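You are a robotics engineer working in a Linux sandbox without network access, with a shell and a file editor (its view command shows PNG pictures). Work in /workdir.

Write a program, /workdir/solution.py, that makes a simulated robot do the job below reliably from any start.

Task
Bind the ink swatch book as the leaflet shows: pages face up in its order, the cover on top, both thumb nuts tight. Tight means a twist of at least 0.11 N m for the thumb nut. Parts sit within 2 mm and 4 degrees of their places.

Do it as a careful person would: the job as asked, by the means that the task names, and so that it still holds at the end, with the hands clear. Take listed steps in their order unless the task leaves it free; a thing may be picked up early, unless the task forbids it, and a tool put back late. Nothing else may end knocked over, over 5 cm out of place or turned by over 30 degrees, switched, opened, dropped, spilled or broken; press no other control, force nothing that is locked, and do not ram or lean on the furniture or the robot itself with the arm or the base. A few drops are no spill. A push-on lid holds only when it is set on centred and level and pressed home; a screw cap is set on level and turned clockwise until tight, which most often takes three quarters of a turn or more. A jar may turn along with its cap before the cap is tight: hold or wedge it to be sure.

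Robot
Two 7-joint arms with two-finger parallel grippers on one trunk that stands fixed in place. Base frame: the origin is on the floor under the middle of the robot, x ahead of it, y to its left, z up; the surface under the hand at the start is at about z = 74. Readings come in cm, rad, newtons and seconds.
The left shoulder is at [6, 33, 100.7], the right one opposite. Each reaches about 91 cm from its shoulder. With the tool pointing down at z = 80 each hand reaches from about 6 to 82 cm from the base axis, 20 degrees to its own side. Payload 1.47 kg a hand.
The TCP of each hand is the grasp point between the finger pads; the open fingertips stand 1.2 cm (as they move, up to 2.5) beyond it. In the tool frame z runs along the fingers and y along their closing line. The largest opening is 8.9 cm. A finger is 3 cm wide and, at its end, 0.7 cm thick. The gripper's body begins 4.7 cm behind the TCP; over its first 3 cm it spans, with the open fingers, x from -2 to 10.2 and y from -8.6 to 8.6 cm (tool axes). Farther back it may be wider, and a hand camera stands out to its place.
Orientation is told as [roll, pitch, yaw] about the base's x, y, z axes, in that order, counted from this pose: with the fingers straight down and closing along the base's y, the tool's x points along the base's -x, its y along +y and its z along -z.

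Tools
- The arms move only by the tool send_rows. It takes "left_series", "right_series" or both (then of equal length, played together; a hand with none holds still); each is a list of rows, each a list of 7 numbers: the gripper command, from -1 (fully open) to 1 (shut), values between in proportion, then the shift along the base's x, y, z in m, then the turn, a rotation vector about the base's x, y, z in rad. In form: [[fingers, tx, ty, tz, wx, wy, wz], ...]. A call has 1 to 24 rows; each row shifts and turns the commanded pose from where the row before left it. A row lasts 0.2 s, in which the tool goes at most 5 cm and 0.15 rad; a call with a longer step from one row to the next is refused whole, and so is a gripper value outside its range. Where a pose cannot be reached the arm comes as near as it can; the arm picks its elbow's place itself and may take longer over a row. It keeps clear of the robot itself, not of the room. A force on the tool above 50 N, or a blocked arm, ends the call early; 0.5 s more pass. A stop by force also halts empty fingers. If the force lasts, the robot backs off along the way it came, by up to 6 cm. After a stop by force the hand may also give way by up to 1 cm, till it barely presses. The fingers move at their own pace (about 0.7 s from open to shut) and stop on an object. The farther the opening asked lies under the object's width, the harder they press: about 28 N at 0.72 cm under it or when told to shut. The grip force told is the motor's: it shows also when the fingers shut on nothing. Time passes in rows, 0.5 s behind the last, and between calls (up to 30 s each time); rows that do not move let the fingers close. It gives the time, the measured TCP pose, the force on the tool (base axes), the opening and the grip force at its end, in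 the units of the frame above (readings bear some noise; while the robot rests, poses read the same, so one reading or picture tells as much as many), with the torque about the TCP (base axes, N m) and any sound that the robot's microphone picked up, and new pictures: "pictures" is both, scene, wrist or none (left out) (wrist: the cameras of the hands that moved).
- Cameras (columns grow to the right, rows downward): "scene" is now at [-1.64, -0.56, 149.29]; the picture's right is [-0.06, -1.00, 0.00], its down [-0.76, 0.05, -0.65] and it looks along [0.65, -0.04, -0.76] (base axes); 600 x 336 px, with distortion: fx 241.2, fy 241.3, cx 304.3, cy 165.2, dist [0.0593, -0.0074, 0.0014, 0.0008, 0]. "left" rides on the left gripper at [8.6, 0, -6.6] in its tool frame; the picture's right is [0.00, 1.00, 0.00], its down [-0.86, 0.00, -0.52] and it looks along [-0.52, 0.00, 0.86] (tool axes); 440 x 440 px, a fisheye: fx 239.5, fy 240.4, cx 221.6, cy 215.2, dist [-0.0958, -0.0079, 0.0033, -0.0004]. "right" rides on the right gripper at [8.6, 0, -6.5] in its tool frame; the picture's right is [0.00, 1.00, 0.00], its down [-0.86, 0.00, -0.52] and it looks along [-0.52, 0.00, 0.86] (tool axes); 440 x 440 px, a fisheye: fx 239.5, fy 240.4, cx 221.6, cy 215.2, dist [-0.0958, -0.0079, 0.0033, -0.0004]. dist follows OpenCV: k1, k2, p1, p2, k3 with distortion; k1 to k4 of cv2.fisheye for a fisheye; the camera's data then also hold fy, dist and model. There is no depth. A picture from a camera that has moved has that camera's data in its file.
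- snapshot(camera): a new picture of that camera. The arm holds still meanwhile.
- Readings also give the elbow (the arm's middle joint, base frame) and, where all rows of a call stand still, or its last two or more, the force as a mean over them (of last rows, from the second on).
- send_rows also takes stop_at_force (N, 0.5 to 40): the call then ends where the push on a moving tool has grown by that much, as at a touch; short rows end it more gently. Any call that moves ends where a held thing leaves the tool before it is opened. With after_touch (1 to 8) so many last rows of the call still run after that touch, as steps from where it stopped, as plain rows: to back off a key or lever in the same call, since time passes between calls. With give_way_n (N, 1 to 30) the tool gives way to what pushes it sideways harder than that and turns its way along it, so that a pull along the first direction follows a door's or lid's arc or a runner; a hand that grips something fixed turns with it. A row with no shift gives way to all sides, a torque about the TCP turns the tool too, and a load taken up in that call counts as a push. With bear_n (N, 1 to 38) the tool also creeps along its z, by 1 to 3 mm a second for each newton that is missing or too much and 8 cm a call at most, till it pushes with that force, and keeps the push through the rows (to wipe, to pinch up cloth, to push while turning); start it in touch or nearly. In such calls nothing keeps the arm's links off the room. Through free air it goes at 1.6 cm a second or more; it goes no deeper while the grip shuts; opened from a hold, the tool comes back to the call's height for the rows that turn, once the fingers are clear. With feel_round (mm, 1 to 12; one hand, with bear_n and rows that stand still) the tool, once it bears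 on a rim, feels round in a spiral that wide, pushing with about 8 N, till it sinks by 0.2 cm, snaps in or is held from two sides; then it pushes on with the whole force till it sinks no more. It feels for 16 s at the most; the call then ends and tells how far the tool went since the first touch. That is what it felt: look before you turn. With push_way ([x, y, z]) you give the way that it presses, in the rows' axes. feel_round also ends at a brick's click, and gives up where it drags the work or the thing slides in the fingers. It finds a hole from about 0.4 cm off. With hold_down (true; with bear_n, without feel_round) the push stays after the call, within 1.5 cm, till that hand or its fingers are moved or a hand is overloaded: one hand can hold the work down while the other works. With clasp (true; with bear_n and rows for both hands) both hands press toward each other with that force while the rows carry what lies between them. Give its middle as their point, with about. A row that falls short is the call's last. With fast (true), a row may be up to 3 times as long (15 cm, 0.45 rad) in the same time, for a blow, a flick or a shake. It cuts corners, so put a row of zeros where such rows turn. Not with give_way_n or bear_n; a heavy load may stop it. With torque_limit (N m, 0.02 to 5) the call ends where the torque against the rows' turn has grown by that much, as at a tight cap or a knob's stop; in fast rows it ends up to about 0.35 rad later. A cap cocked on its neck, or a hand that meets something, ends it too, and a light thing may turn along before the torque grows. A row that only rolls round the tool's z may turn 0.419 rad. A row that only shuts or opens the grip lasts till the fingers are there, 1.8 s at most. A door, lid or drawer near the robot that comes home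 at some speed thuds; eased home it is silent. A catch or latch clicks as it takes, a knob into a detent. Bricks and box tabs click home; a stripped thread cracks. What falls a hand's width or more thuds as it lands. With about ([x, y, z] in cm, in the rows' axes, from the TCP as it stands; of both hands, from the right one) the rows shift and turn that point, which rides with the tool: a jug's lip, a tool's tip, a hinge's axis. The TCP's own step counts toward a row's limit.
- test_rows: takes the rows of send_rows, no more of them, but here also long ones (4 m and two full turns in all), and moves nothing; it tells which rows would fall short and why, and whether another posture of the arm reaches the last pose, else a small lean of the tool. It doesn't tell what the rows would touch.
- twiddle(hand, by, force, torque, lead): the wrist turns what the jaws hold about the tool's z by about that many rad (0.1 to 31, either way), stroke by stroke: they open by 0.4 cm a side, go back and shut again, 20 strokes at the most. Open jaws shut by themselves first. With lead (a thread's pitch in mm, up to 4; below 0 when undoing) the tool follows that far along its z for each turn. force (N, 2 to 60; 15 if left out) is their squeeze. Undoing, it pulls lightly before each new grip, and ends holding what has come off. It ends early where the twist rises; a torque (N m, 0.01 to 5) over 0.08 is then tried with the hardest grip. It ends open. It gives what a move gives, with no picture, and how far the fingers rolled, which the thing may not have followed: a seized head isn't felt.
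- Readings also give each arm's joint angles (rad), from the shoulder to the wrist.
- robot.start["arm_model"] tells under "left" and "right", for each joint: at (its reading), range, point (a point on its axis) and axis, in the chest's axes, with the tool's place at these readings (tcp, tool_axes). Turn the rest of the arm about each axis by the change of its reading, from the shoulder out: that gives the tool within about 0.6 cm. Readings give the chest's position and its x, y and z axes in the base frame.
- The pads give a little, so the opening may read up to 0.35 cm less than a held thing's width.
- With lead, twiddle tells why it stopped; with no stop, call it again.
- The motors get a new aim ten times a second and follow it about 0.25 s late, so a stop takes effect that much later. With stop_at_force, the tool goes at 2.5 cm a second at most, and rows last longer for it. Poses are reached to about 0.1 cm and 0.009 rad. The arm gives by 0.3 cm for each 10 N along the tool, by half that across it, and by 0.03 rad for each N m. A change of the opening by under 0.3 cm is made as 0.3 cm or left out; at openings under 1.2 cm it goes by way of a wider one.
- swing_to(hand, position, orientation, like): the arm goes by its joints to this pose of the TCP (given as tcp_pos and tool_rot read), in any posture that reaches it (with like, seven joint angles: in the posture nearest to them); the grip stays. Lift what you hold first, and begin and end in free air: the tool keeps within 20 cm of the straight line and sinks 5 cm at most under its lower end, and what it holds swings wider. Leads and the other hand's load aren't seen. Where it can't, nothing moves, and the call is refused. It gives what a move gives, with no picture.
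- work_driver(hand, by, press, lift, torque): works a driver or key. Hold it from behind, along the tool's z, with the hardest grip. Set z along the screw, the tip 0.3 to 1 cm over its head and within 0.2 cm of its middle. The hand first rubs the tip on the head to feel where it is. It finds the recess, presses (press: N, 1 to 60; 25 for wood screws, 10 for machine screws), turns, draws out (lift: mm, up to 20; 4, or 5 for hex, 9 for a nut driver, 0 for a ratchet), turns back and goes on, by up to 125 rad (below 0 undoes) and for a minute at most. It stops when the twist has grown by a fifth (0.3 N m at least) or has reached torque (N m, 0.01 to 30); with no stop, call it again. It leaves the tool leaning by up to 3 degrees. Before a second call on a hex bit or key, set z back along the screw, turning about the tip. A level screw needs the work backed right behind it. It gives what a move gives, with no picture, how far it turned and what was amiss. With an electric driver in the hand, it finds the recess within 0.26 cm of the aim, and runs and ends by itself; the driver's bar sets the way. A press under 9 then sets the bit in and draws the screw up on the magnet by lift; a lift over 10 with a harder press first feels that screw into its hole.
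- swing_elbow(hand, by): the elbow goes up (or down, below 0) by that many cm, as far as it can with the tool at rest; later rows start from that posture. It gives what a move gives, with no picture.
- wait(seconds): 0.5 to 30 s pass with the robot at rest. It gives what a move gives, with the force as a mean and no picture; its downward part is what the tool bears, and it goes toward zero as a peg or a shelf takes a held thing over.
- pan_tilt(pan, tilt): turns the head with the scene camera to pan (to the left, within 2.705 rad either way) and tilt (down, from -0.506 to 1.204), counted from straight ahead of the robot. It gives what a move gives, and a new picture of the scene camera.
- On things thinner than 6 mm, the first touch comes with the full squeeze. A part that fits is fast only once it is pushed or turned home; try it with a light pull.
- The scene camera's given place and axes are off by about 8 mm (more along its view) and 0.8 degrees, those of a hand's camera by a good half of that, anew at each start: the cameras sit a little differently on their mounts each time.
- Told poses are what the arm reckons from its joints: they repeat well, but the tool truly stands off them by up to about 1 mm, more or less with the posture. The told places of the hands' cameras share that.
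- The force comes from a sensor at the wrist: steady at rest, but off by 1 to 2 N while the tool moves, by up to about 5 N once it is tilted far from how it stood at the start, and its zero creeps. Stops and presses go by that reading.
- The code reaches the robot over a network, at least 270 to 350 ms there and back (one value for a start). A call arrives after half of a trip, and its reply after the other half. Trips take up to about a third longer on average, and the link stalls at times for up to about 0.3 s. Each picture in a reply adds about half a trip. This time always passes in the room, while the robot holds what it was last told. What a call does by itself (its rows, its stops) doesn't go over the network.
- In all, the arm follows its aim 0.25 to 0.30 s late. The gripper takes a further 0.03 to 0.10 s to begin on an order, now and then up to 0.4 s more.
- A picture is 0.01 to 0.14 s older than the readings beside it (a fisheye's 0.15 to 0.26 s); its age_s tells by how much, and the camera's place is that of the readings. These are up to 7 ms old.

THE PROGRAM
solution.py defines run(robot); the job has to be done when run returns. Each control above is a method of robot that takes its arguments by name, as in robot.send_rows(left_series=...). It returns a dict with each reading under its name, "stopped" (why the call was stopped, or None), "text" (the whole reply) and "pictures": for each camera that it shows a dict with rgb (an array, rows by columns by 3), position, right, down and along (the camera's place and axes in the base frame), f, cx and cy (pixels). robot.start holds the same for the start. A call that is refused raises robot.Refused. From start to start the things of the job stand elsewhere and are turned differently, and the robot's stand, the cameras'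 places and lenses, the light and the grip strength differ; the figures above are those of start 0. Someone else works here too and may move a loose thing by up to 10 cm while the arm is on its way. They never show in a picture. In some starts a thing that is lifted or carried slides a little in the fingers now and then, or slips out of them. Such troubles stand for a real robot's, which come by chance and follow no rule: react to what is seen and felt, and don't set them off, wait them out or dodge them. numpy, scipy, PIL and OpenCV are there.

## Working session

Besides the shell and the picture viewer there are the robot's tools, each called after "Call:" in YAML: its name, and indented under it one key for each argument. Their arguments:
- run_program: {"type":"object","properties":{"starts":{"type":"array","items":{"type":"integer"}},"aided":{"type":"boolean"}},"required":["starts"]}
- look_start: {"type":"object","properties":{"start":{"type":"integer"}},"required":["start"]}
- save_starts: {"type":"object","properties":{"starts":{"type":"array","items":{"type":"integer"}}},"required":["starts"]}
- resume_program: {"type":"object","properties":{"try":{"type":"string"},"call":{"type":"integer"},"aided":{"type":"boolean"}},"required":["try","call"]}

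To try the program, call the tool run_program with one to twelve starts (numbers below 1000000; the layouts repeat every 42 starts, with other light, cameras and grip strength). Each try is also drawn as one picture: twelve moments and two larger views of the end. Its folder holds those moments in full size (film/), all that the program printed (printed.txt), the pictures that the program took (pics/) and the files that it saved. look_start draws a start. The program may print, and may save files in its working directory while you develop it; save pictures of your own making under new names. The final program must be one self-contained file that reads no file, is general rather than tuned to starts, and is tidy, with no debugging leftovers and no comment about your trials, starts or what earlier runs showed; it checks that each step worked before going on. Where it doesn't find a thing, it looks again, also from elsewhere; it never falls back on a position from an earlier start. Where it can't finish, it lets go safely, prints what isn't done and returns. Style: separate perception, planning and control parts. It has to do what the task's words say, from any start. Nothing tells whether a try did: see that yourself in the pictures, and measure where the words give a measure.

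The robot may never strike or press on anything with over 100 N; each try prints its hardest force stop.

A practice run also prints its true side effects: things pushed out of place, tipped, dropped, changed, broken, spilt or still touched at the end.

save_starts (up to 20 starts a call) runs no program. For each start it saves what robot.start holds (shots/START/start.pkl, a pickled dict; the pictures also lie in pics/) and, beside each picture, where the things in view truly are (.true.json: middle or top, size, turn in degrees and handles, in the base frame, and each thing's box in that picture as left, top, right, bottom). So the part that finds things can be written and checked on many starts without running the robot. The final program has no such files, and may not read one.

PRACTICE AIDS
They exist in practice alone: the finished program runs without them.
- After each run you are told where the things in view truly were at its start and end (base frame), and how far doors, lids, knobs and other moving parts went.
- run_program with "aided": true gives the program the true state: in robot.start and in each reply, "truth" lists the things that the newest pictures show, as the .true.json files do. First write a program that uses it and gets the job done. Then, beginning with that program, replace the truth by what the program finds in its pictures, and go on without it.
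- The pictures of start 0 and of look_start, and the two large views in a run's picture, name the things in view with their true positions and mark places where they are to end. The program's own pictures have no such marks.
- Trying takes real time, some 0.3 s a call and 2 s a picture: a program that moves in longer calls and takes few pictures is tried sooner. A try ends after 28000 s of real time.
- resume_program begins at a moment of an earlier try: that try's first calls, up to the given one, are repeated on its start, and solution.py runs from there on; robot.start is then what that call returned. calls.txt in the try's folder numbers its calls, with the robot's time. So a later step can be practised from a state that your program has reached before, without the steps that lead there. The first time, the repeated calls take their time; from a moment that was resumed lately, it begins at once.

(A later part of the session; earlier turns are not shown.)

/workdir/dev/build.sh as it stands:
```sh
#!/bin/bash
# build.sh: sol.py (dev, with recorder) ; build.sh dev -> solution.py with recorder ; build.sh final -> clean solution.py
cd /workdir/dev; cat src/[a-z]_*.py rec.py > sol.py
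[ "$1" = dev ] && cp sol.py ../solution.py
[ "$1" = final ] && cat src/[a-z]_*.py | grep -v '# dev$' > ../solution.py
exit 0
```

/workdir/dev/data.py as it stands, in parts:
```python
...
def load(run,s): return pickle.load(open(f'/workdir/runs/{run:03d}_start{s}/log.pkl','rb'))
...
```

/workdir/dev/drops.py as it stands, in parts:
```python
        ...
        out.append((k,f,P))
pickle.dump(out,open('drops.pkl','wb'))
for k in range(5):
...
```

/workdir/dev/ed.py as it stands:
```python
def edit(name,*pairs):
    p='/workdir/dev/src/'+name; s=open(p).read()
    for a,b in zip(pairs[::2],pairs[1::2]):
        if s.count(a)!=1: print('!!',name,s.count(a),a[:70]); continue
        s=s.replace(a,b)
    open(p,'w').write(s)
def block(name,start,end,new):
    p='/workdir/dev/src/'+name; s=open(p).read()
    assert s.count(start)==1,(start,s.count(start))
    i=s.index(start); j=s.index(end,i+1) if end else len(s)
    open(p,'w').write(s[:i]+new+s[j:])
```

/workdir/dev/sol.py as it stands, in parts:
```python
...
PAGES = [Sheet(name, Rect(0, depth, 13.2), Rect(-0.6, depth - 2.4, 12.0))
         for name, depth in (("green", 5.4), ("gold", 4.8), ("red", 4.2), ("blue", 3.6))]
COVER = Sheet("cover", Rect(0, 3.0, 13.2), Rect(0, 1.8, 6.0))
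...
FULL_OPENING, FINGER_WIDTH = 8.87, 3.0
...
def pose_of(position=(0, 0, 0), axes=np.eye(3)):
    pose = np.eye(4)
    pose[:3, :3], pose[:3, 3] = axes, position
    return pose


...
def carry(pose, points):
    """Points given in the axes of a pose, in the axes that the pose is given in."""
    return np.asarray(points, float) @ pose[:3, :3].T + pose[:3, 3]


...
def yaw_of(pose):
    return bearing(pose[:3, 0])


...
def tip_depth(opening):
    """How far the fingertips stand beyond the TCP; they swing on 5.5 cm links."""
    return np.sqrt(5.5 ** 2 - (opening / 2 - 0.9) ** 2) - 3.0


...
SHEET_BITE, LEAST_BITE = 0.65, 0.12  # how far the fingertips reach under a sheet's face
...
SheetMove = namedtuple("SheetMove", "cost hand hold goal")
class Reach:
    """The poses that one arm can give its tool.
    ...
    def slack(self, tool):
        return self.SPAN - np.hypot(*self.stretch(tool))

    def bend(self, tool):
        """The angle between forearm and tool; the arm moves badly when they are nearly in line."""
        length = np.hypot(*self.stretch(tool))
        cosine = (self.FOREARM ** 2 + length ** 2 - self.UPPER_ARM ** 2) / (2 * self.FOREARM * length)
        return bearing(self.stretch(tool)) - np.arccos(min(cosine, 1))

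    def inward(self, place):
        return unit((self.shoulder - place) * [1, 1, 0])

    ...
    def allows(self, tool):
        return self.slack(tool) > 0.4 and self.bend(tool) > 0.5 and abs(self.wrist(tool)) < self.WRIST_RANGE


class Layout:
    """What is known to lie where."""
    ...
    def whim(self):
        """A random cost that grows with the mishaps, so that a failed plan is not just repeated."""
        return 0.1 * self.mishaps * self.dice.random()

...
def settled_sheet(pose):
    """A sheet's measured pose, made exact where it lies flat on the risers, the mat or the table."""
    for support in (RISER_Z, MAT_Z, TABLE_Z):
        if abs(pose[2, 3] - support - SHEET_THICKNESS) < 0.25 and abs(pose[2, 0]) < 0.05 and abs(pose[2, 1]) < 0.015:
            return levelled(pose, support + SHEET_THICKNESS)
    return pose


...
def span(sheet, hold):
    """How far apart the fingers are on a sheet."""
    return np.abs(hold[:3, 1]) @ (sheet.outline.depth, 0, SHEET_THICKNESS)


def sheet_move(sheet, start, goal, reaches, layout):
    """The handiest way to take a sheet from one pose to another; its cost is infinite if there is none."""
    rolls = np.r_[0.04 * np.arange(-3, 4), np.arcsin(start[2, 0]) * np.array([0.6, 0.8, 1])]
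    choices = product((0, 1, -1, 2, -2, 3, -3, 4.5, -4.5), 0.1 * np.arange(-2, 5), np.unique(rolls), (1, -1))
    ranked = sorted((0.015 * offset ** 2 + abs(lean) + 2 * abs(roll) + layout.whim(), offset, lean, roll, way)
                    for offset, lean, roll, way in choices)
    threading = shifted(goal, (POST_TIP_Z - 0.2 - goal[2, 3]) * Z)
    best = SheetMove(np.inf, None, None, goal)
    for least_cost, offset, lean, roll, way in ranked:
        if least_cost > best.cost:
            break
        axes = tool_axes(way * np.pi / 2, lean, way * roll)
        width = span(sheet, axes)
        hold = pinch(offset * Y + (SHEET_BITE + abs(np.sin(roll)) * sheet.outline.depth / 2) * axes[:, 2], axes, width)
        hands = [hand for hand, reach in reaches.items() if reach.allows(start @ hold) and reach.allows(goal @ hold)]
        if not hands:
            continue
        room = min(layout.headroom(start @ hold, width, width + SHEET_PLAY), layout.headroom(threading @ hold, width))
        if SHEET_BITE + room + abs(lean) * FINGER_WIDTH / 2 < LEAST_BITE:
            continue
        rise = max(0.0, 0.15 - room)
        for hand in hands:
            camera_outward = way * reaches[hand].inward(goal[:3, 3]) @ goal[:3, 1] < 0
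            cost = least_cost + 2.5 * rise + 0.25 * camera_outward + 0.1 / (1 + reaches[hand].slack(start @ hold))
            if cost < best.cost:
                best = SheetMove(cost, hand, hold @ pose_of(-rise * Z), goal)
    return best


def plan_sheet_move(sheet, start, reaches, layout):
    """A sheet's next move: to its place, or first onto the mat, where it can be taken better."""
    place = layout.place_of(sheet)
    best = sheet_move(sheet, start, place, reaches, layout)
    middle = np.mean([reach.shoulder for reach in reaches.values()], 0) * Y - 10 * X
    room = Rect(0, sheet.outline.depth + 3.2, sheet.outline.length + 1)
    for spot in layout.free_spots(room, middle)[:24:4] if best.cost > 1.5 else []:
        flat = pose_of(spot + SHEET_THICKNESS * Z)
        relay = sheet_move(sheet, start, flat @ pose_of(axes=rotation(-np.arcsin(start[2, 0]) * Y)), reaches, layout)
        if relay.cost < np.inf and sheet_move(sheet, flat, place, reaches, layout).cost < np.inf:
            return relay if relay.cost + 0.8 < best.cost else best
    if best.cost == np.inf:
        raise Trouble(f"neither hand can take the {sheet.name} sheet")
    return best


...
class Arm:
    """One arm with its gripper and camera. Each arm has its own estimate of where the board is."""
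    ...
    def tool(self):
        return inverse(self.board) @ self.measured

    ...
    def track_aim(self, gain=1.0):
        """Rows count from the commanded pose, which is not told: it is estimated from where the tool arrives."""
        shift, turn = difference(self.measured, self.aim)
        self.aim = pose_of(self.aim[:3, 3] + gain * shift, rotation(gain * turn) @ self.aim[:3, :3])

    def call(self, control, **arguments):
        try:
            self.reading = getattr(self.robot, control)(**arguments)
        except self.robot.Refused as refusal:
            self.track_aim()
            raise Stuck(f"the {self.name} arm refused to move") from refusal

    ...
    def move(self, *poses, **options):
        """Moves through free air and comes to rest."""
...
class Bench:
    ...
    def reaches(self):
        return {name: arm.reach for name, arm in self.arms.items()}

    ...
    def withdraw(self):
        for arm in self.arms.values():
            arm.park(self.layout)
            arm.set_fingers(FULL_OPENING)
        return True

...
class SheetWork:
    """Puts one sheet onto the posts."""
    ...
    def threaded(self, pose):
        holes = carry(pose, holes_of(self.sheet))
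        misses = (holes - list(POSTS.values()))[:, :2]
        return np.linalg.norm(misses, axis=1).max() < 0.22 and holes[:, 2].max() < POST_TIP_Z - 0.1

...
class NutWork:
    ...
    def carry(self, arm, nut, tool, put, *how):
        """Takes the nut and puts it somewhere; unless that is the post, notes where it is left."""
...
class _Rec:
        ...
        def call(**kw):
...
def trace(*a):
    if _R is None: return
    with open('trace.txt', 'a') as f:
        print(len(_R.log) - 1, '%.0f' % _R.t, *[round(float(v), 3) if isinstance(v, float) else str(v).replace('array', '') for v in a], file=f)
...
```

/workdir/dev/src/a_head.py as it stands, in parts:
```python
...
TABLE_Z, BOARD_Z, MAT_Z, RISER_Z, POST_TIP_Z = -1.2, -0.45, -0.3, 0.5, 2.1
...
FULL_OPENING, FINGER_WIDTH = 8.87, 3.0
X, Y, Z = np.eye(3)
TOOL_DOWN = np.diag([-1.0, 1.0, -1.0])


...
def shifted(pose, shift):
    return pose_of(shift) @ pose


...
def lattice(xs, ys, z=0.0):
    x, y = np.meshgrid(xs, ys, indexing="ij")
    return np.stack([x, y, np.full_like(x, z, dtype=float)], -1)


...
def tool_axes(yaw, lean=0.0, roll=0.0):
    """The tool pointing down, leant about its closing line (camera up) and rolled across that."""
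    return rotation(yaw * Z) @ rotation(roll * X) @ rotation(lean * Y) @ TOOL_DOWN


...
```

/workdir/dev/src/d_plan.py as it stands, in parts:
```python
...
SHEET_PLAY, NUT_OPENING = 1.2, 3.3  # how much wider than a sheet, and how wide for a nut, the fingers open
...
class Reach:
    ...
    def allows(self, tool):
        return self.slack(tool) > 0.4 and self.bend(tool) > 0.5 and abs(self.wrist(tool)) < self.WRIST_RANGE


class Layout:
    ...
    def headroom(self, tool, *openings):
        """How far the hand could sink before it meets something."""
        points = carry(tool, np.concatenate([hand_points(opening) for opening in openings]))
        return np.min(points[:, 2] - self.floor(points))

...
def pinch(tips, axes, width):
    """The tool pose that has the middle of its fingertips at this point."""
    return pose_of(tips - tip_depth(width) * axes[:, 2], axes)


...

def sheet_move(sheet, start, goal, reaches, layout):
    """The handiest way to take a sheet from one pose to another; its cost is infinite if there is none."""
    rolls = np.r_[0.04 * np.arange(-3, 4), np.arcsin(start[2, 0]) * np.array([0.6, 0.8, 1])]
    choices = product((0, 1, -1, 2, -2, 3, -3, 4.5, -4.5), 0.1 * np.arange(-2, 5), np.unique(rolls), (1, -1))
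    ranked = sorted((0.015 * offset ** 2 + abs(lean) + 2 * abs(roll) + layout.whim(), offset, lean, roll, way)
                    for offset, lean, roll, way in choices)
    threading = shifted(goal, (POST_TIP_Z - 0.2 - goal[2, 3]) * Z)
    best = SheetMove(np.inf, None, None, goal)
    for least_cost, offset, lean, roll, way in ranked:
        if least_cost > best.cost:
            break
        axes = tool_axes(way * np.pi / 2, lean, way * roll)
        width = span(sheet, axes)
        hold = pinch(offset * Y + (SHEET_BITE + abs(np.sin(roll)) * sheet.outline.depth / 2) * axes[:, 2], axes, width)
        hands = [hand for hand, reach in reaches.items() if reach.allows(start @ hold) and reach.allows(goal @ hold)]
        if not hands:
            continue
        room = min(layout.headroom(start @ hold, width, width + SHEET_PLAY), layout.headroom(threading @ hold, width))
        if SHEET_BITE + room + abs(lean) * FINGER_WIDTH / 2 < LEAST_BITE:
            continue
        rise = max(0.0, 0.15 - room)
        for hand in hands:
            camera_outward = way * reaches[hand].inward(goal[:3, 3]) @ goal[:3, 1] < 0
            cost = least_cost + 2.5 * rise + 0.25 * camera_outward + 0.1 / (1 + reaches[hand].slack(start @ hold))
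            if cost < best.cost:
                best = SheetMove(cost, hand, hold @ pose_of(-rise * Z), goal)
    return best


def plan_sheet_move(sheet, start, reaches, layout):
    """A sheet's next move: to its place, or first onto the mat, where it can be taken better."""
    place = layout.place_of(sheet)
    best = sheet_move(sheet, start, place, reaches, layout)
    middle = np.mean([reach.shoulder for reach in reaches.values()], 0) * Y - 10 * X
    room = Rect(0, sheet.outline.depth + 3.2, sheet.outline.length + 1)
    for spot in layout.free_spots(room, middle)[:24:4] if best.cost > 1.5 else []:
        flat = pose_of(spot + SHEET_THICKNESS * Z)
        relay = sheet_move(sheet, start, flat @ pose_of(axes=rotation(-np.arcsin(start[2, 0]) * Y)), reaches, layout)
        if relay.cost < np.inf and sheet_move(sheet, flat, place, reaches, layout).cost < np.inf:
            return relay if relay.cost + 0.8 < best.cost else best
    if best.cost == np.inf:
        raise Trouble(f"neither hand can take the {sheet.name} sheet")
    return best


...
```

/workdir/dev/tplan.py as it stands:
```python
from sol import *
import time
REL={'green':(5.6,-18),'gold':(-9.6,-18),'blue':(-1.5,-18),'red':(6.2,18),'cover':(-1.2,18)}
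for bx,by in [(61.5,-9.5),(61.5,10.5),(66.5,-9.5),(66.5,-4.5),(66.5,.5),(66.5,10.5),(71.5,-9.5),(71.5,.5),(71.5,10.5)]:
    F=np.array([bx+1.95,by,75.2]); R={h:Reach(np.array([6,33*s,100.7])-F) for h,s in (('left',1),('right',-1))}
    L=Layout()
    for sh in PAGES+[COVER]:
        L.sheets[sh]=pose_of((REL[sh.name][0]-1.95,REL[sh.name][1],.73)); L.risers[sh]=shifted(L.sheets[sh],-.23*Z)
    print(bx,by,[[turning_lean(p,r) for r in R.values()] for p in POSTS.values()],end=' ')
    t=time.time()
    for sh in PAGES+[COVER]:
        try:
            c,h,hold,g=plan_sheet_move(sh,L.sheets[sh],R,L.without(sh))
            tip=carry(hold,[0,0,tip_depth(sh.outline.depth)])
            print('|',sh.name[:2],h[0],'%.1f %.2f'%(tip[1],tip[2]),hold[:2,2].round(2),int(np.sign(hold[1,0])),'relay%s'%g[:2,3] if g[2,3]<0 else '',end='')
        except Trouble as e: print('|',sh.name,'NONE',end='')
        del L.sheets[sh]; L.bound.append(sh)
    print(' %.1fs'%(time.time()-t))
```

```bash
cd /workdir/dev; cat > /tmp/e.py <<'E'
import sys; sys.path.insert(0,'/workdir/dev')
from ed import *
edit('d_plan.py','self.bend(tool) > 0.5','self.bend(tool) > 0.3',
'(0.015 * offset ** 2 + abs(lean) + 2 * abs(roll) + layout.whim()','(0.004 * abs(offset) ** 3 + abs(lean) + 3 * abs(roll) + layout.whim()',
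'''        if SHEET_BITE + room + abs(lean) * FINGER_WIDTH / 2 < LEAST_BITE:
            continue
        rise = max(0.0, 0.15 - room)
        for hand in hands:
            camera_outward = way * reaches[hand].inward(goal[:3, 3]) @ goal[:3, 1] < 0
            cost = least_cost + 2.5 * rise + 0.25 * camera_outward + 0.1 / (1 + reaches[hand].slack(start @ hold))
            if cost < best.cost:
                best = SheetMove(cost, hand, hold @ pose_of(-rise * Z), goal)
''','''        bite = SHEET_BITE + min(0.0, room + abs(lean) * FINGER_WIDTH / 2)
        for hand in hands if bite > LEAST_BITE else []:
            camera_outward = way * reaches[hand].inward(goal[:3, 3]) @ goal[:3, 1] < 0
            cost = least_cost + 0.25 / bite + 0.25 * camera_outward + 0.1 / (1 + reaches[hand].slack(start @ hold))
            if cost < best.cost:
                best = SheetMove(cost, hand, hold @ pose_of(min(0.0, room - 0.15) * Z), goal)
''',
'if best.cost > 1.5 else []','if best.cost > 1.8 else []','relay.cost + 0.8 < best.cost','relay.cost + 1 < best.cost')
E
python3 /tmp/e.py; ./build.sh; python3 tplan.py; cat > tdrop.py <<'E'
from sol import *
import pickle,time,sys
ALL=PAGES+[COVER]; HOME=dict(green=(3.65,-18),gold=(-11.55,-18),red=(4.25,18),blue=(-3.47,-18),cover=(-3.15,18))
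LAY=[(61.5,.5)]*5+[(61.5,-4.5),(61.5,5.5),(61.5,-9.5),(61.5,10.5),(66.5,-9.5),(66.5,-4.5),(66.5,.5),(66.5,5.5),(66.5,10.5),(71.5,-9.5)]
rng=np.random.default_rng(0); C=[]
for n,(k,f,P) in list(enumerate(pickle.load(open('drops.pkl','rb'))))[::int(sys.argv[1])]:
    bx,by=LAY[n%len(LAY)]
    F=np.array([bx+1.95,by,75.2]); R={h:Reach(np.array([6,33*s,100.7])-F) for h,s in (('left',1),('right',-1))}
    L=Layout(); L.bound=ALL[:k]; sh=ALL[k]
    for s in ALL: L.risers[s]=pose_of((*HOME[s.name],.5))
    for s in ALL[k+1:]: L.sheets[s]=settled_sheet(P[s.name])
    p=settled_sheet(P[sh.name]); t=time.time()
    try:
        c,h,hold,g=plan_sheet_move(sh,p,R,L)
        msg='%.2f %s tip %s rel %s world roll %.2f %s'%(c,h[0],carry(hold,[0,0,tip_depth(span(sh,hold))]),hold[:2,2],(p@hold)[2,1],'RELAY' if g[2,3]<0 else '')
    except Trouble: c=9; msg='NONE'
    C.append(c)
    if c>1.8: print(n,bx,by,sh.name,p[:3,3],'slope',p[2,:2],'yaw %.2f'%yaw_of(p),msg,'%.1fs'%(time.time()-t))
print(np.histogram(C,[0,.6,1,1.4,1.8,2.5,3.5,8,10]))
E
python3 tdrop.py 2
```

```text
61.5 -9.5 [[0, 0], [0.3, 0]] | gr r 0.0 -0.65 [0. 0.] 1 | go r 0.0 -0.65 [0. 0.] 1 | re l 2.0 -0.65 [0. 0.] -1 | bl r 0.0 -0.65 [0. 0.] 1 | co r 0.0 -0.65 [0. 0.] 1  1.8s
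61.5 10.5 [[0, 0.45], [0, 0]] | gr r -2.0 -0.65 [0. 0.] 1 | go l 0.0 -0.65 [0. 0.] -1 | re l 0.0 -0.65 [0. 0.] -1 | bl l 0.0 -0.65 [0. 0.] -1 | co l 0.0 -0.65 [0. 0.] -1  1.7s
66.5 -9.5 [[0.3, 0], [inf, 0]] | gr r 0.0 -0.65 [0. 0.] 1 | go r 0.0 -0.65 [0. 0.] 1 | re l -0.1 -0.32 [-0.   -0.39] -1 | bl r 0.0 -0.65 [0. 0.] 1 | co r -0.9 -0.65 [-0.   0.1] 1  1.5s
66.5 -4.5 [[0.15, 0.15], [0.45, 0]] | gr r 0.0 -0.65 [0. 0.] 1 | go r 0.0 -0.65 [0. 0.] 1 | re l -0.1 -0.58 [-0.  -0.2] -1 | bl r 0.0 -0.65 [0. 0.] 1 | co l 0.9 -0.53 [-0.  -0.2] -1  1.3s
66.5 0.5 [[0, 0.3], [0.3, 0]] | gr r 0.0 -0.65 [0. 0.] 1 | go r -1.0 -0.65 [0. 0.] 1 | re l 0.0 -0.65 [0. 0.] -1 | bl r -2.0 -0.65 [0. 0.] 1 | co l 1.0 -0.65 [0. 0.] -1  1.0s
66.5 10.5 [[0, inf], [0, 0.3]] | gr r 0.1 -0.32 [-0.    0.39] 1 | go l 0.0 -0.65 [0. 0.] -1 | re l 0.0 -0.65 [0. 0.] -1 | bl l 1.0 -0.65 [0. 0.] -1 | co l 0.0 -0.65 [0. 0.] -1  1.5s
71.5 -9.5 [[0.6, 0.3], [inf, 0.15]] | gr r 0.0 -0.74 [0.04 0.  ] 1 | go r 0.1 -0.65 [-0.   0.1] 1 | re l 0.9 -0.13 [ 0.07 -0.39] -1 relay[-10.   9.]| bl r -1.0 -0.72 [0.04 0.  ] 1 | co r -0.9 -0.27 [-0.    0.39] 1  1.9s
71.5 0.5 [[0.3, 0.6], [0.6, 0.3]] | gr r -0.9 -0.32 [0.04 0.3 ] 1 | go l 0.9 -0.33 [ 0.04 -0.3 ] -1 | re l 1.9 -0.34 [ 0.04 -0.3 ] -1 | bl r -0.9 -0.23 [0.04 0.39] 1 | co l 0.9 -0.20 [ 0.04 -0.39] -1  0.9s
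71.5 10.5 [[0.15, inf], [0.3, 0.6]] | gr r -1.9 -0.20 [0.08 0.3 ] 1 relay[-10.  -4.]| go l 2.0 -0.65 [0. 0.] -1 | re l -0.0 -0.73 [ 0.04 -0.  ] -1 | bl l 1.9 -0.44 [-0.  -0.3] -1 | co l 1.0 -0.71 [ 0.04 -0.  ] -1  1.5s
4 61.5 0.5 green [ 0.165 -1.616  1.647] slope [ 0.539 -0.   ] yaw 0.02 3.07 r tip [-0.094  0.119 -0.266] rel [-0.308  0.389] world roll 0.23  4.4s
12 66.5 5.5 green [ 0.108 -2.64   1.544] slope [ 0.498 -0.   ] yaw -0.10 2.56 l tip [-0.233 -0.243 -0.526] rel [-0.373 -0.389] world roll -0.10 RELAY 3.5s
16 61.5 0.5 green [0.008 0.478 1.592] slope [ 0.499 -0.007] yaw 0.02 2.30 r tip [-0.098 -0.866 -0.302] rel [-0.284  0.389] world roll 0.21  3.5s
20 61.5 -4.5 green [ 0.142 -2.291  1.666] slope [ 0.546 -0.   ] yaw 0.05 3.37 r tip [-0.093  0.116 -0.257] rel [-0.313  0.389] world roll 0.23  3.4s
38 61.5 10.5 green [-0.151  0.374  1.521] slope [ 0.489 -0.   ] yaw 0.00 2.54 l tip [-0.075 -0.105 -0.238] rel [-0.278 -0.389] world roll -0.20  3.4s
42 66.5 5.5 green [ 0.912 -4.531  2.02 ] slope [ 0.686 -0.   ] yaw 0.17 2.48 l tip [ 0.026 -3.093  0.218] rel [-0.11   0.389] world roll 0.59 RELAY 2.4s
46 61.5 0.5 green [0.004 0.735 1.571] slope [ 0.509 -0.   ] yaw 0.00 2.61 l tip [-0.087 -0.117 -0.263] rel [-0.29  -0.389] world roll -0.21  3.7s
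50 61.5 -4.5 green [ 0.541 -3.832  1.82 ] slope [ 0.606 -0.   ] yaw 0.08 2.38 l tip [-0.006 -4.49  -0.048] rel [-0.117  0.199] world roll -0.51 RELAY 3.7s
56 66.5 0.5 green [ 0.382 -2.307  1.755] slope [ 0.581 -0.   ] yaw 0.04 2.82 r tip [-0.353  0.314 -0.652] rel [-0.438  0.389] world roll 0.12 RELAY 3.5s
58 66.5 10.5 green [ 0.403 -4.159  1.747] slope [0.578 0.   ] yaw 0.11 2.64 l tip [-0.    -4.565  0.322] rel [0.    0.199] world roll -0.58  3.5s
74 71.5 -9.5 green [ 0.458 -1.835  1.767] slope [0.565 0.009] yaw -0.02 2.51 r tip [-0.147  2.177 -0.391] rel [-0.324  0.389] world roll 0.24 RELAY 1.7s
84 66.5 -9.5 gold [-0.213 -1.449  1.562] slope [ 0.471 -0.   ] yaw 0.02 1.95 r tip [ 0.021 -4.614  0.268] rel [-0.074  0.389] world roll 0.40  2.9s
86 66.5 0.5 gold [-0.004 -1.18   1.631] slope [ 0.501 -0.   ] yaw 0.03 2.13 r tip [ 0.01  -4.525  0.081] rel [-0.114  0.296] world roll 0.39  3.0s
88 66.5 10.5 gold [-0.066 -0.268  1.587] slope [0.48  0.001] yaw -0.00 2.52 l tip [-0.045  0.935 -0.147] rel [-0.272 -0.389] world roll -0.20  3.1s
102 66.5 5.5 gold [-0.708 -2.189  1.367] slope [0.432 0.001] yaw -0.00 1.80 l tip [0.024 0.086 0.202] rel [-0.11  -0.389] world roll -0.32  5.2s
106 61.5 0.5 gold [ -7.051 -11.172   0.509] slope [ 0.244 -0.   ] yaw -0.01 1.84 l tip [0.019 0.056 0.13 ] rel [-0.136 -0.389] world roll -0.10  4.5s
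108 61.5 0.5 gold [ -6.356 -10.078   0.617] slope [ 0.291 -0.   ] yaw -0.04 1.97 l tip [0.014 0.033 0.076] rel [-0.162 -0.389] world roll -0.12  5.7s
118 66.5 10.5 gold [ -8.362 -14.409   0.461] slope [-0.224 -0.   ] yaw 0.02 2.15 l tip [-0.021  4.566  0.155] rel [ 0.124 -0.389] world roll 0.09  5.0s
120 61.5 0.5 gold [ -8.125 -13.043   0.428] slope [-0.21 -0.  ] yaw 0.00 1.86 r tip [-0.023  2.919  0.191] rel [0.11  0.389] world roll -0.09  4.6s
132 66.5 5.5 gold [-0.244 -1.356  1.535] slope [0.459 0.   ] yaw -0.00 1.91 r tip [ 0.021 -4.609  0.258] rel [-0.074  0.389] world roll 0.39  3.3s
154 61.5 0.5 gold [ 0.049 -1.075  1.626] slope [ 0.499 -0.   ] yaw 0.01 2.58 r tip [ 0.001 -4.502  0.011] rel [-0.117  0.199] world roll 0.39  3.9s
156 61.5 5.5 gold [-6.302 -9.279  0.574] slope [ 0.272 -0.   ] yaw -0.12 1.91 r tip [ 0.016 -0.042  0.098] rel [-0.152  0.389] world roll 0.11  4.5s
164 71.5 -9.5 red [ 2.907 13.488  0.657] slope [-0.002  0.064] yaw -0.05 1.90 r tip [-0.021 -4.609  0.258] rel [0.074 0.389] world roll 0.08  1.0s
168 61.5 0.5 red [ 0.295 -0.041  1.755] slope [0.501 0.007] yaw -0.02 2.81 l tip [0.026 3.067 0.214] rel [-0.114 -0.296] world roll -0.39  3.7s
172 61.5 -9.5 red [0.807 1.694 1.956] slope [ 0.628 -0.   ] yaw 0.00 2.86 r tip [-0.179  4.309 -0.416] rel [-0.365 -0.389] world roll -0.27 RELAY 3.7s
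184 61.5 0.5 red [3.067 7.796 1.234] slope [-0.647 -0.   ] yaw 0.02 3.17 l tip [ 0.298 -0.236 -0.471] rel [ 0.492 -0.389] world roll 0.14 RELAY 1.7s
186 61.5 5.5 red [0.229 0.052 1.748] slope [ 0.48  -0.012] yaw 0.03 1.93 r tip [ 0.031 -2.108  0.253] rel [-0.11   0.389] world roll 0.37  4.1s
188 61.5 10.5 red [0.737 1.768 1.919] slope [ 0.608 -0.   ] yaw 0.00 2.81 l tip [-0.382  4.176 -0.663] rel [-0.46  -0.389] world roll -0.13 RELAY 3.1s
192 66.5 5.5 red [0.503 0.988 1.82 ] slope [ 0.547 -0.003] yaw 0.01 2.70 r tip [-0.052 -0.935 -0.144] rel [-0.314  0.389] world roll 0.23 RELAY 3.1s
198 61.5 0.5 red [ 0.346 -0.235  1.759] slope [0.519 0.002] yaw -0.01 2.63 l tip [-0.161  0.839 -0.345] rel [-0.389 -0.389] world roll -0.11 RELAY 3.8s
210 61.5 0.5 red [2.577 7.248 1.493] slope [-0.611 -0.05 ] yaw 0.02 2.20 l tip [ 0.208 -0.168 -0.5  ] rel [ 0.367 -0.296] world roll 0.26 RELAY 2.2s
226 61.5 0.5 red [3.177 6.192 1.225] slope [-0.643 -0.   ] yaw -0.02 3.16 l tip [ 0.292  0.767 -0.467] rel [ 0.488 -0.389] world roll 0.14 RELAY 1.8s
230 61.5 -4.5 red [2.382 5.49  1.669] slope [-0.719 -0.   ] yaw 0.12 2.59 l tip [ 0.249  1.773 -0.477] rel [ 0.426 -0.389] world roll 0.32 RELAY 1.8s
234 66.5 -9.5 red [2.275 4.383 1.8  ] slope [-0.79 -0.  ] yaw 0.01 3.86 l tip [ 1.315  4.163 -1.019] rel [ 0.775 -0.199] world roll 0.00 RELAY 1.4s
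240 61.5 0.5 blue [0.688 0.067 1.914] slope [ 0.576 -0.   ] yaw 0.00 2.93 l tip [-0.146 -0.131 -0.273] rel [-0.434 -0.389] world roll -0.12 RELAY 3.9s
242 61.5 0.5 blue [ 0.951 -1.186  2.053] slope [0.662 0.   ] yaw -0.00 3.29 r tip [-0.228  0.176 -0.349] rel [-0.504  0.389] world roll 0.14 RELAY 3.1s
248 61.5 10.5 blue [ 0.901 -0.35   2.023] slope [0.643 0.   ] yaw -0.00 3.20 l tip [-0.208 -0.166 -0.333] rel [-0.488 -0.389] world roll -0.14 RELAY 3.8s
252 66.5 5.5 blue [0.567 0.602 1.871] slope [ 0.539 -0.003] yaw 0.01 2.60 r tip [-0.141 -0.864 -0.288] rel [-0.405  0.389] world roll 0.11 RELAY 5.0s
264 66.5 -9.5 blue [ 0.704 -0.979  1.921] slope [0.58 0.  ] yaw -0.00 2.95 r tip [-0.15   0.133 -0.277] rel [-0.438  0.389] world roll 0.12 RELAY 2.4s
276 61.5 5.5 blue [ 0.527 -0.497  1.886] slope [ 0.504 -0.014] yaw 0.03 1.89 r tip [ 0.034 -2.119  0.28 ] rel [-0.11   0.389] world roll 0.40  3.4s
284 71.5 -9.5 blue [0.857 0.205 1.998] slope [ 0.627 -0.   ] yaw 0.00 3.15 r tip [-0.193  0.158 -0.32 ] rel [-0.475  0.389] world roll 0.14 RELAY 1.8s
314 71.5 -9.5 blue [ 0.766 -1.638  1.98 ] slope [ 0.561 -0.014] yaw 0.03 1.86 r tip [ 0.023 -4.621  0.285] rel [-0.074  0.389] world roll 0.49  1.7s
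316 61.5 0.5 blue [ 0.344 -1.595  1.796] slope [ 0.504 -0.   ] yaw 0.01 2.45 l tip [0.002 3.003 0.031] rel [-0.08 -0.1 ] world roll -0.43  3.4s
332 61.5 0.5 cover [0.986 1.111 2.084] slope [ 0.662 -0.   ] yaw 0.00 3.36 l tip [-0.139 -0.107 -0.213] rel [-0.504 -0.389] world roll -0.14 RELAY 2.7s
372 66.5 5.5 cover [0.971 1.37  2.075] slope [ 0.654 -0.   ] yaw 0.00 2.85 l tip [-0.12   4.41  -0.264] rel [-0.397 -0.296] world roll -0.28 RELAY 2.2s
(array([103,  36,   9,   7,  18,  26,   1,   0]), array([ 0. ,  0.6,  1. ,  1.4,  1.8,  2.5,  3.5,  8. , 10. ]))
```

```bash
cd /workdir/dev; cat > /tmp/e.py <<'E'
import sys; sys.path.insert(0,'/workdir/dev')
from ed import *
block('d_plan.py','def sheet_move(','def plan_sheet_move','''def deepest_hold(sheet, offset, axes, start, goal, layout):
    """A hold on a sheet, as deep as the things round it allow, and how far the fingers then reach under its face."""
    width = span(sheet, axes)
    hold = pinch(offset * Y + (SHEET_BITE + abs(axes[2, 1]) * sheet.outline.depth / 2) * axes[:, 2], axes, width)
    threading = shifted(goal, (POST_TIP_Z - 0.2 - goal[2, 3]) * Z)
    room = min(layout.headroom(start @ hold, width, width + SHEET_PLAY) / -(start @ hold)[2, 2],
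               layout.headroom(threading @ hold, width) / -(threading @ hold)[2, 2])
    corners = lattice(FINGER_WIDTH * SIDES / 2, width * SIDES / 2, tip_depth(width) + min(0.0, room))
    return hold @ pose_of(min(0.0, room - 0.15) * Z), -carry(hold, corners)[..., 2].min(0).max()


def sheet_move(sheet, start, goal, reaches, layout):
    """The handiest way to take a sheet from one pose to another; its cost is infinite if there is none."""
    rolls = np.r_[0.04 * np.arange(-3, 4), np.arcsin(start[2, 0]) * np.array([0.6, 0.8, 1])]
    choices = product((0, 1, -1, 2, -2, 3, -3, 4.5, -4.5), 0.1 * np.arange(-2, 5), np.unique(rolls), SIDES)
    ranked = sorted((0.004 * abs(offset) ** 3 + 1.3 * abs(lean) + 3 * abs(roll) + layout.whim(),
                     offset, lean, roll, way) for offset, lean, roll, way in choices)
    best = SheetMove(np.inf, None, None, goal)
    for least_cost, offset, lean, roll, way in ranked:
        if least_cost > best.cost:
            break
        hold, bite = deepest_hold(sheet, offset, tool_axes(way * np.pi / 2, lean, way * roll), start, goal, layout)
        for hand, reach in reaches.items():
            if bite > LEAST_BITE and reach.allows(start @ hold) and reach.allows(goal @ hold):
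                camera_outward = way * reach.inward(goal[:3, 3]) @ goal[:3, 1] < 0
                cost = (least_cost + 0.4 * max(0.0, SHEET_BITE / bite - 1) + 0.25 * camera_outward
                        + 0.1 / (1 + reach.slack(start @ hold)))
                best = min(best, SheetMove(cost, hand, hold, goal), key=lambda move: move.cost)
    return best


''')
edit('d_plan.py','if best.cost > 1.8 else []','if best.cost > 1.4 else []')
edit('a_head.py','''X, Y, Z = np.eye(3)
''','''X, Y, Z = np.eye(3)
SIDES = np.array([1, -1])
''')
E
python3 /tmp/e.py; ./build.sh; python3 tplan.py;  python3 tdrop.py 3
```

```text
61.5 -9.5 [[0, 0], [0.3, 0]] | gr r 0.0 -0.65 [0. 0.] 1 | go r 0.0 -0.65 [0. 0.] 1 | re l 2.0 -0.65 [0. 0.] -1 | bl r 0.0 -0.65 [0. 0.] 1 | co r 0.0 -0.65 [0. 0.] 1  0.1s
61.5 10.5 [[0, 0.45], [0, 0]] | gr r -2.0 -0.65 [0. 0.] 1 | go l 0.0 -0.65 [0. 0.] -1 | re l 0.0 -0.65 [0. 0.] -1 | bl l 0.0 -0.65 [0. 0.] -1 | co l 0.0 -0.65 [0. 0.] -1  0.1s
66.5 -9.5 [[0.3, 0], [inf, 0]] | gr r 0.0 -0.65 [0. 0.] 1 | go r 0.0 -0.65 [0. 0.] 1 | re l 2.9 -0.47 [ 0.04 -0.2 ] -1 | bl r 0.0 -0.65 [0. 0.] 1 | co r -3.0 -0.65 [0. 0.] 1  0.5s
66.5 -4.5 [[0.15, 0.15], [0.45, 0]] | gr r 0.0 -0.65 [0. 0.] 1 | go r 0.0 -0.65 [0. 0.] 1 | re l 3.0 -0.73 [ 0.04 -0.  ] -1 | bl r 0.0 -0.65 [0. 0.] 1 | co l 0.9 -0.53 [-0.  -0.2] -1  0.3s
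66.5 0.5 [[0, 0.3], [0.3, 0]] | gr r 0.0 -0.65 [0. 0.] 1 | go r -1.0 -0.65 [0. 0.] 1 | re l 0.0 -0.65 [0. 0.] -1 | bl r -2.0 -0.65 [0. 0.] 1 | co l 1.0 -0.65 [0. 0.] -1  0.1s
66.5 10.5 [[0, inf], [0, 0.3]] | gr r -1.9 -0.44 [-0.   0.3] 1 | go l 0.0 -0.65 [0. 0.] -1 | re l 0.0 -0.65 [0. 0.] -1 | bl l 1.0 -0.65 [0. 0.] -1 | co l 0.0 -0.65 [0. 0.] -1  0.4s
71.5 -9.5 [[0.6, 0.3], [inf, 0.15]] | gr r 0.0 -0.74 [0.04 0.  ] 1 | go r -3.0 -0.65 [0. 0.] 1 | re l 4.5 0.02 [ 0.11 -0.39] -1 | bl r -1.0 -0.72 [0.04 0.  ] 1 | co r -0.9 -0.26 [-0.    0.39] 1  3.0s
71.5 0.5 [[0.3, 0.6], [0.6, 0.3]] | gr r -0.9 -0.31 [0.04 0.3 ] 1 | go l 2.9 -0.46 [ 0.04 -0.2 ] -1 | re l 0.9 -0.36 [ 0.08 -0.2 ] -1 | bl r -2.9 -0.39 [0.08 0.2 ] 1 | co l 2.9 -0.36 [ 0.08 -0.2 ] -1  2.7s
71.5 10.5 [[0.15, inf], [0.3, 0.6]] | gr r -4.5 0.10 [0.11 0.39] 1 | go l 2.0 -0.65 [0. 0.] -1 | re l -0.0 -0.73 [ 0.04 -0.  ] -1 | bl l 1.9 -0.44 [-0.  -0.3] -1 | co l 1.0 -0.71 [ 0.04 -0.  ] -1  2.9s
12 66.5 5.5 green [ 0.108 -2.64   1.544] slope [ 0.498 -0.   ] yaw -0.10 2.93 r tip [-0.658 -4.368 -1.145] rel [-0.496  0.1  ] world roll 0.00 RELAY 3.2s
39 66.5 -9.5 green [0.122 0.523 1.612] slope [ 0.525 -0.   ] yaw -0.00 3.21 r tip [-0.767 -0.    -1.245] rel [-0.525 -0.   ] world roll 0.00 RELAY 3.1s
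42 66.5 5.5 green [ 0.912 -4.531  2.02 ] slope [ 0.686 -0.   ] yaw 0.17 3.47 r tip [-0.754 -2.731 -1.09 ] rel [-0.558  0.199] world roll 0.15 RELAY 3.4s
57 66.5 5.5 green [ 0.601 -0.564  1.863] slope [0.567 0.022] yaw -0.05 2.08 l tip [-0.323  2.908 -0.855] rel [-0.352 -0.1  ] world roll -0.24 RELAY 3.7s
75 61.5 0.5 green [ 0.601 -1.932  1.818] slope [0.606 0.   ] yaw 0.00 NONE 9.5s
84 66.5 -9.5 gold [-0.213 -1.449  1.562] slope [ 0.471 -0.   ] yaw 0.02 2.45 r tip [ 0.017 -4.545  0.145] rel [-0.114  0.296] world roll 0.36  3.3s
93 61.5 0.5 gold [ -8.895 -13.634   0.567] slope [-0.254 -0.005] yaw -0.03 1.98 r tip [ 0.174  4.5   -0.663] rel [0.254 0.   ] world roll -0.00  3.3s
102 66.5 5.5 gold [-0.708 -2.189  1.367] slope [0.432 0.001] yaw -0.00 1.80 l tip [-0.334  0.    -0.894] rel [-0.35  0.  ] world roll -0.09 RELAY 5.2s
108 61.5 0.5 gold [ -6.356 -10.078   0.617] slope [ 0.291 -0.   ] yaw -0.04 1.92 l tip [-0.137  2.    -0.572] rel [-0.234  0.   ] world roll -0.06  4.4s
117 66.5 5.5 gold [ -7.804 -13.132   0.403] slope [-0.199 -0.   ] yaw -0.05 1.91 r tip [ 0.081  4.541 -0.396] rel [0.198 0.1  ] world roll -0.00  4.0s
120 61.5 0.5 gold [ -8.125 -13.043   0.428] slope [-0.21 -0.  ] yaw 0.00 1.82 r tip [ 0.121  4.5   -0.564] rel [0.21 0.  ] world roll -0.00  4.5s
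129 66.5 -9.5 gold [ -9.335 -15.334   0.67 ] slope [-0.313  0.   ] yaw 0.00 2.03 r tip [ 0.158 -2.    -0.607] rel [0.252 0.   ] world roll -0.06  3.2s
132 66.5 5.5 gold [-0.244 -1.356  1.535] slope [0.459 0.   ] yaw -0.00 2.26 r tip [ 0.015 -4.54   0.127] rel [-0.114  0.296] world roll 0.35  3.0s
153 61.5 0.5 gold [ -7.874 -12.637   0.428] slope [-0.21 -0.  ] yaw -0.09 1.95 r tip [ 0.03   3.044 -0.138] rel [0.201 0.296] world roll -0.00  3.0s
168 61.5 0.5 red [ 0.295 -0.041  1.755] slope [0.501 0.007] yaw -0.02 2.44 l tip [-0.316  0.922 -0.709] rel [-0.405 -0.1  ] world roll -0.10 RELAY 3.7s
186 61.5 5.5 red [0.229 0.052 1.748] slope [ 0.48  -0.012] yaw 0.03 1.99 l tip [-0.158  1.054 -0.511] rel [-0.294  0.1  ] world roll -0.20 RELAY 3.6s
192 66.5 5.5 red [0.503 0.988 1.82 ] slope [ 0.547 -0.003] yaw 0.01 3.21 l tip [-0.663 -2.    -1.014] rel [-0.547  0.   ] world roll -0.00 RELAY 3.3s
198 61.5 0.5 red [ 0.346 -0.235  1.759] slope [0.519 0.002] yaw -0.01 3.02 l tip [-0.596  1.    -0.981] rel [-0.519  0.   ] world roll -0.00 RELAY 3.2s
201 61.5 5.5 red [0.744 0.805 1.923] slope [ 0.61 -0.  ] yaw 0.00 NONE 9.2s
210 61.5 0.5 red [2.577 7.248 1.493] slope [-0.611 -0.05 ] yaw 0.02 2.13 l tip [ 0.306 -3.08  -0.736] rel [ 0.382 -0.1  ] world roll 0.26 RELAY 3.1s
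225 61.5 0.5 red [ 0.67  -0.894  1.901] slope [ 0.575 -0.007] yaw 0.02 3.13 r tip [-0.671 -1.883 -0.954] rel [-0.572  0.1  ] world roll 0.00 RELAY 4.0s
234 66.5 -9.5 red [2.275 4.383 1.8  ] slope [-0.79 -0.  ] yaw 0.01 4.33 l tip [ 1.307  4.165 -1.014] rel [ 0.775 -0.199] world roll 0.00 RELAY 3.4s
240 61.5 0.5 blue [0.688 0.067 1.914] slope [ 0.576 -0.   ] yaw 0.00 NONE 11.1s
252 66.5 5.5 blue [0.567 0.602 1.871] slope [ 0.539 -0.003] yaw 0.01 3.05 l tip [-0.356 -2.    -0.726] rel [-0.44  0.  ] world roll -0.11 RELAY 3.3s
264 66.5 -9.5 blue [ 0.704 -0.979  1.921] slope [0.58 0.  ] yaw -0.00 3.46 r tip [-0.584 -4.399 -0.82 ] rel [-0.577  0.1  ] world roll 0.00 RELAY 3.7s
276 61.5 5.5 blue [ 0.527 -0.497  1.886] slope [ 0.504 -0.014] yaw 0.03 2.01 l tip [-0.15   1.048 -0.457] rel [-0.31  0.1 ] world roll -0.21 RELAY 3.8s
333 61.5 0.5 cover [0.708 1.045 1.972] slope [ 0.527 -0.012] yaw 0.03 2.58 l tip [-0.001  4.499 -0.006] rel [-0.119 -0.1  ] world roll -0.42  3.3s
369 66.5 -9.5 cover [-1.193 14.544  0.43 ] slope [-0.343  0.   ] yaw -0.02 2.08 l tip [ 0.199 -2.    -0.545] rel [ 0.343 -0.   ] world roll 0.00 RELAY 3.4s
372 66.5 5.5 cover [0.971 1.37  2.075] slope [ 0.654 -0.   ] yaw 0.00 3.33 l tip [-0.276  4.342 -0.43 ] rel [-0.516 -0.296] world roll -0.14 RELAY 3.9s
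(array([91,  9,  0,  5, 15, 10,  1,  3]), array([ 0. ,  0.6,  1. ,  1.4,  1.8,  2.5,  3.5,  8. , 10. ]))
```

```bash
cd /workdir/dev; sed -i 's/3, -3, 4.5, -4.5)/3, -3, 4, -4)/' src/d_plan.py; ./build.sh; python3 tplan.py | tail -3; cat > dropexp.py <<'E'

# ---- experiment: let every sheet go once on the way, to practise the recovery
_rng = None; _dropped = set()
_lay = SheetWork.lay; _send = Arm.send
def lay(self, arm, hold, goal):
    global _rng
    if _rng is None: _rng = np.random.default_rng(int(abs(arm.robot.start['left_tcp_pos'][0]) * 100))
    if self.sheet.name not in _dropped and self.threaded(goal):
        _dropped.add(self.sheet.name); arm.let_go = _rng.uniform(0.3, 1.0)
    try: return _lay(self, arm, hold, goal)
    finally: arm.let_go = None
def send(self, steps, **options):
    if getattr(self, 'let_go', None) is None or len(steps) < 5: return _send(self, steps, **options)
    k = int(self.let_go * (len(steps) - 1)); self.let_go = None
    f = lambda w: float(1 - 2 * w / FULL_OPENING)
    rows = [[f(self.grip if i < k - 1 else self.grip + 1.2), *map(float, s / 100), *map(float, t)] for i, (s, t) in enumerate(steps[:k + 1])]
    rows += [[f(self.grip + 1.2)] + [0.] * 6] * 2 + [[f(self.grip)] + [0.] * 6] * 2
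    self.call('send_rows', **{self.name + '_series': rows[:24]}); self.track_aim()
    trace('DROP', k, len(steps), self.tool[:3, 3])
    return 'the held thing left the tool'
SheetWork.lay = lay; Arm.send = send
def checkpoint(bench):
    trace('CHECKPOINT'); bench.withdraw(); raise SystemExit
E
cat sol.py dropexp.py > ../solution.py
```

```text
71.5 -9.5 [[0.6, 0.3], [inf, 0.15]] | gr r 0.0 -0.74 [0.04 0.  ] 1 | go r -3.0 -0.65 [0. 0.] 1 | re l 2.9 -0.22 [ 0.08 -0.3 ] -1 relay[-10.   9.]| bl r -1.0 -0.72 [0.04 0.  ] 1 | co r -0.9 -0.26 [-0.    0.39] 1  4.9s
71.5 0.5 [[0.3, 0.6], [0.6, 0.3]] | gr r -0.9 -0.31 [0.04 0.3 ] 1 | go l 2.9 -0.46 [ 0.04 -0.2 ] -1 | re l 0.9 -0.36 [ 0.08 -0.2 ] -1 | bl r -2.9 -0.39 [0.08 0.2 ] 1 | co l 2.9 -0.36 [ 0.08 -0.2 ] -1  4.7s
71.5 10.5 [[0.15, inf], [0.3, 0.6]] | gr r -4.0 0.10 [0.11 0.39] 1 | go l 2.0 -0.65 [0. 0.] -1 | re l -0.0 -0.73 [ 0.04 -0.  ] -1 | bl l 1.9 -0.44 [-0.  -0.3] -1 | co l 1.0 -0.71 [ 0.04 -0.  ] -1  4.6s
```

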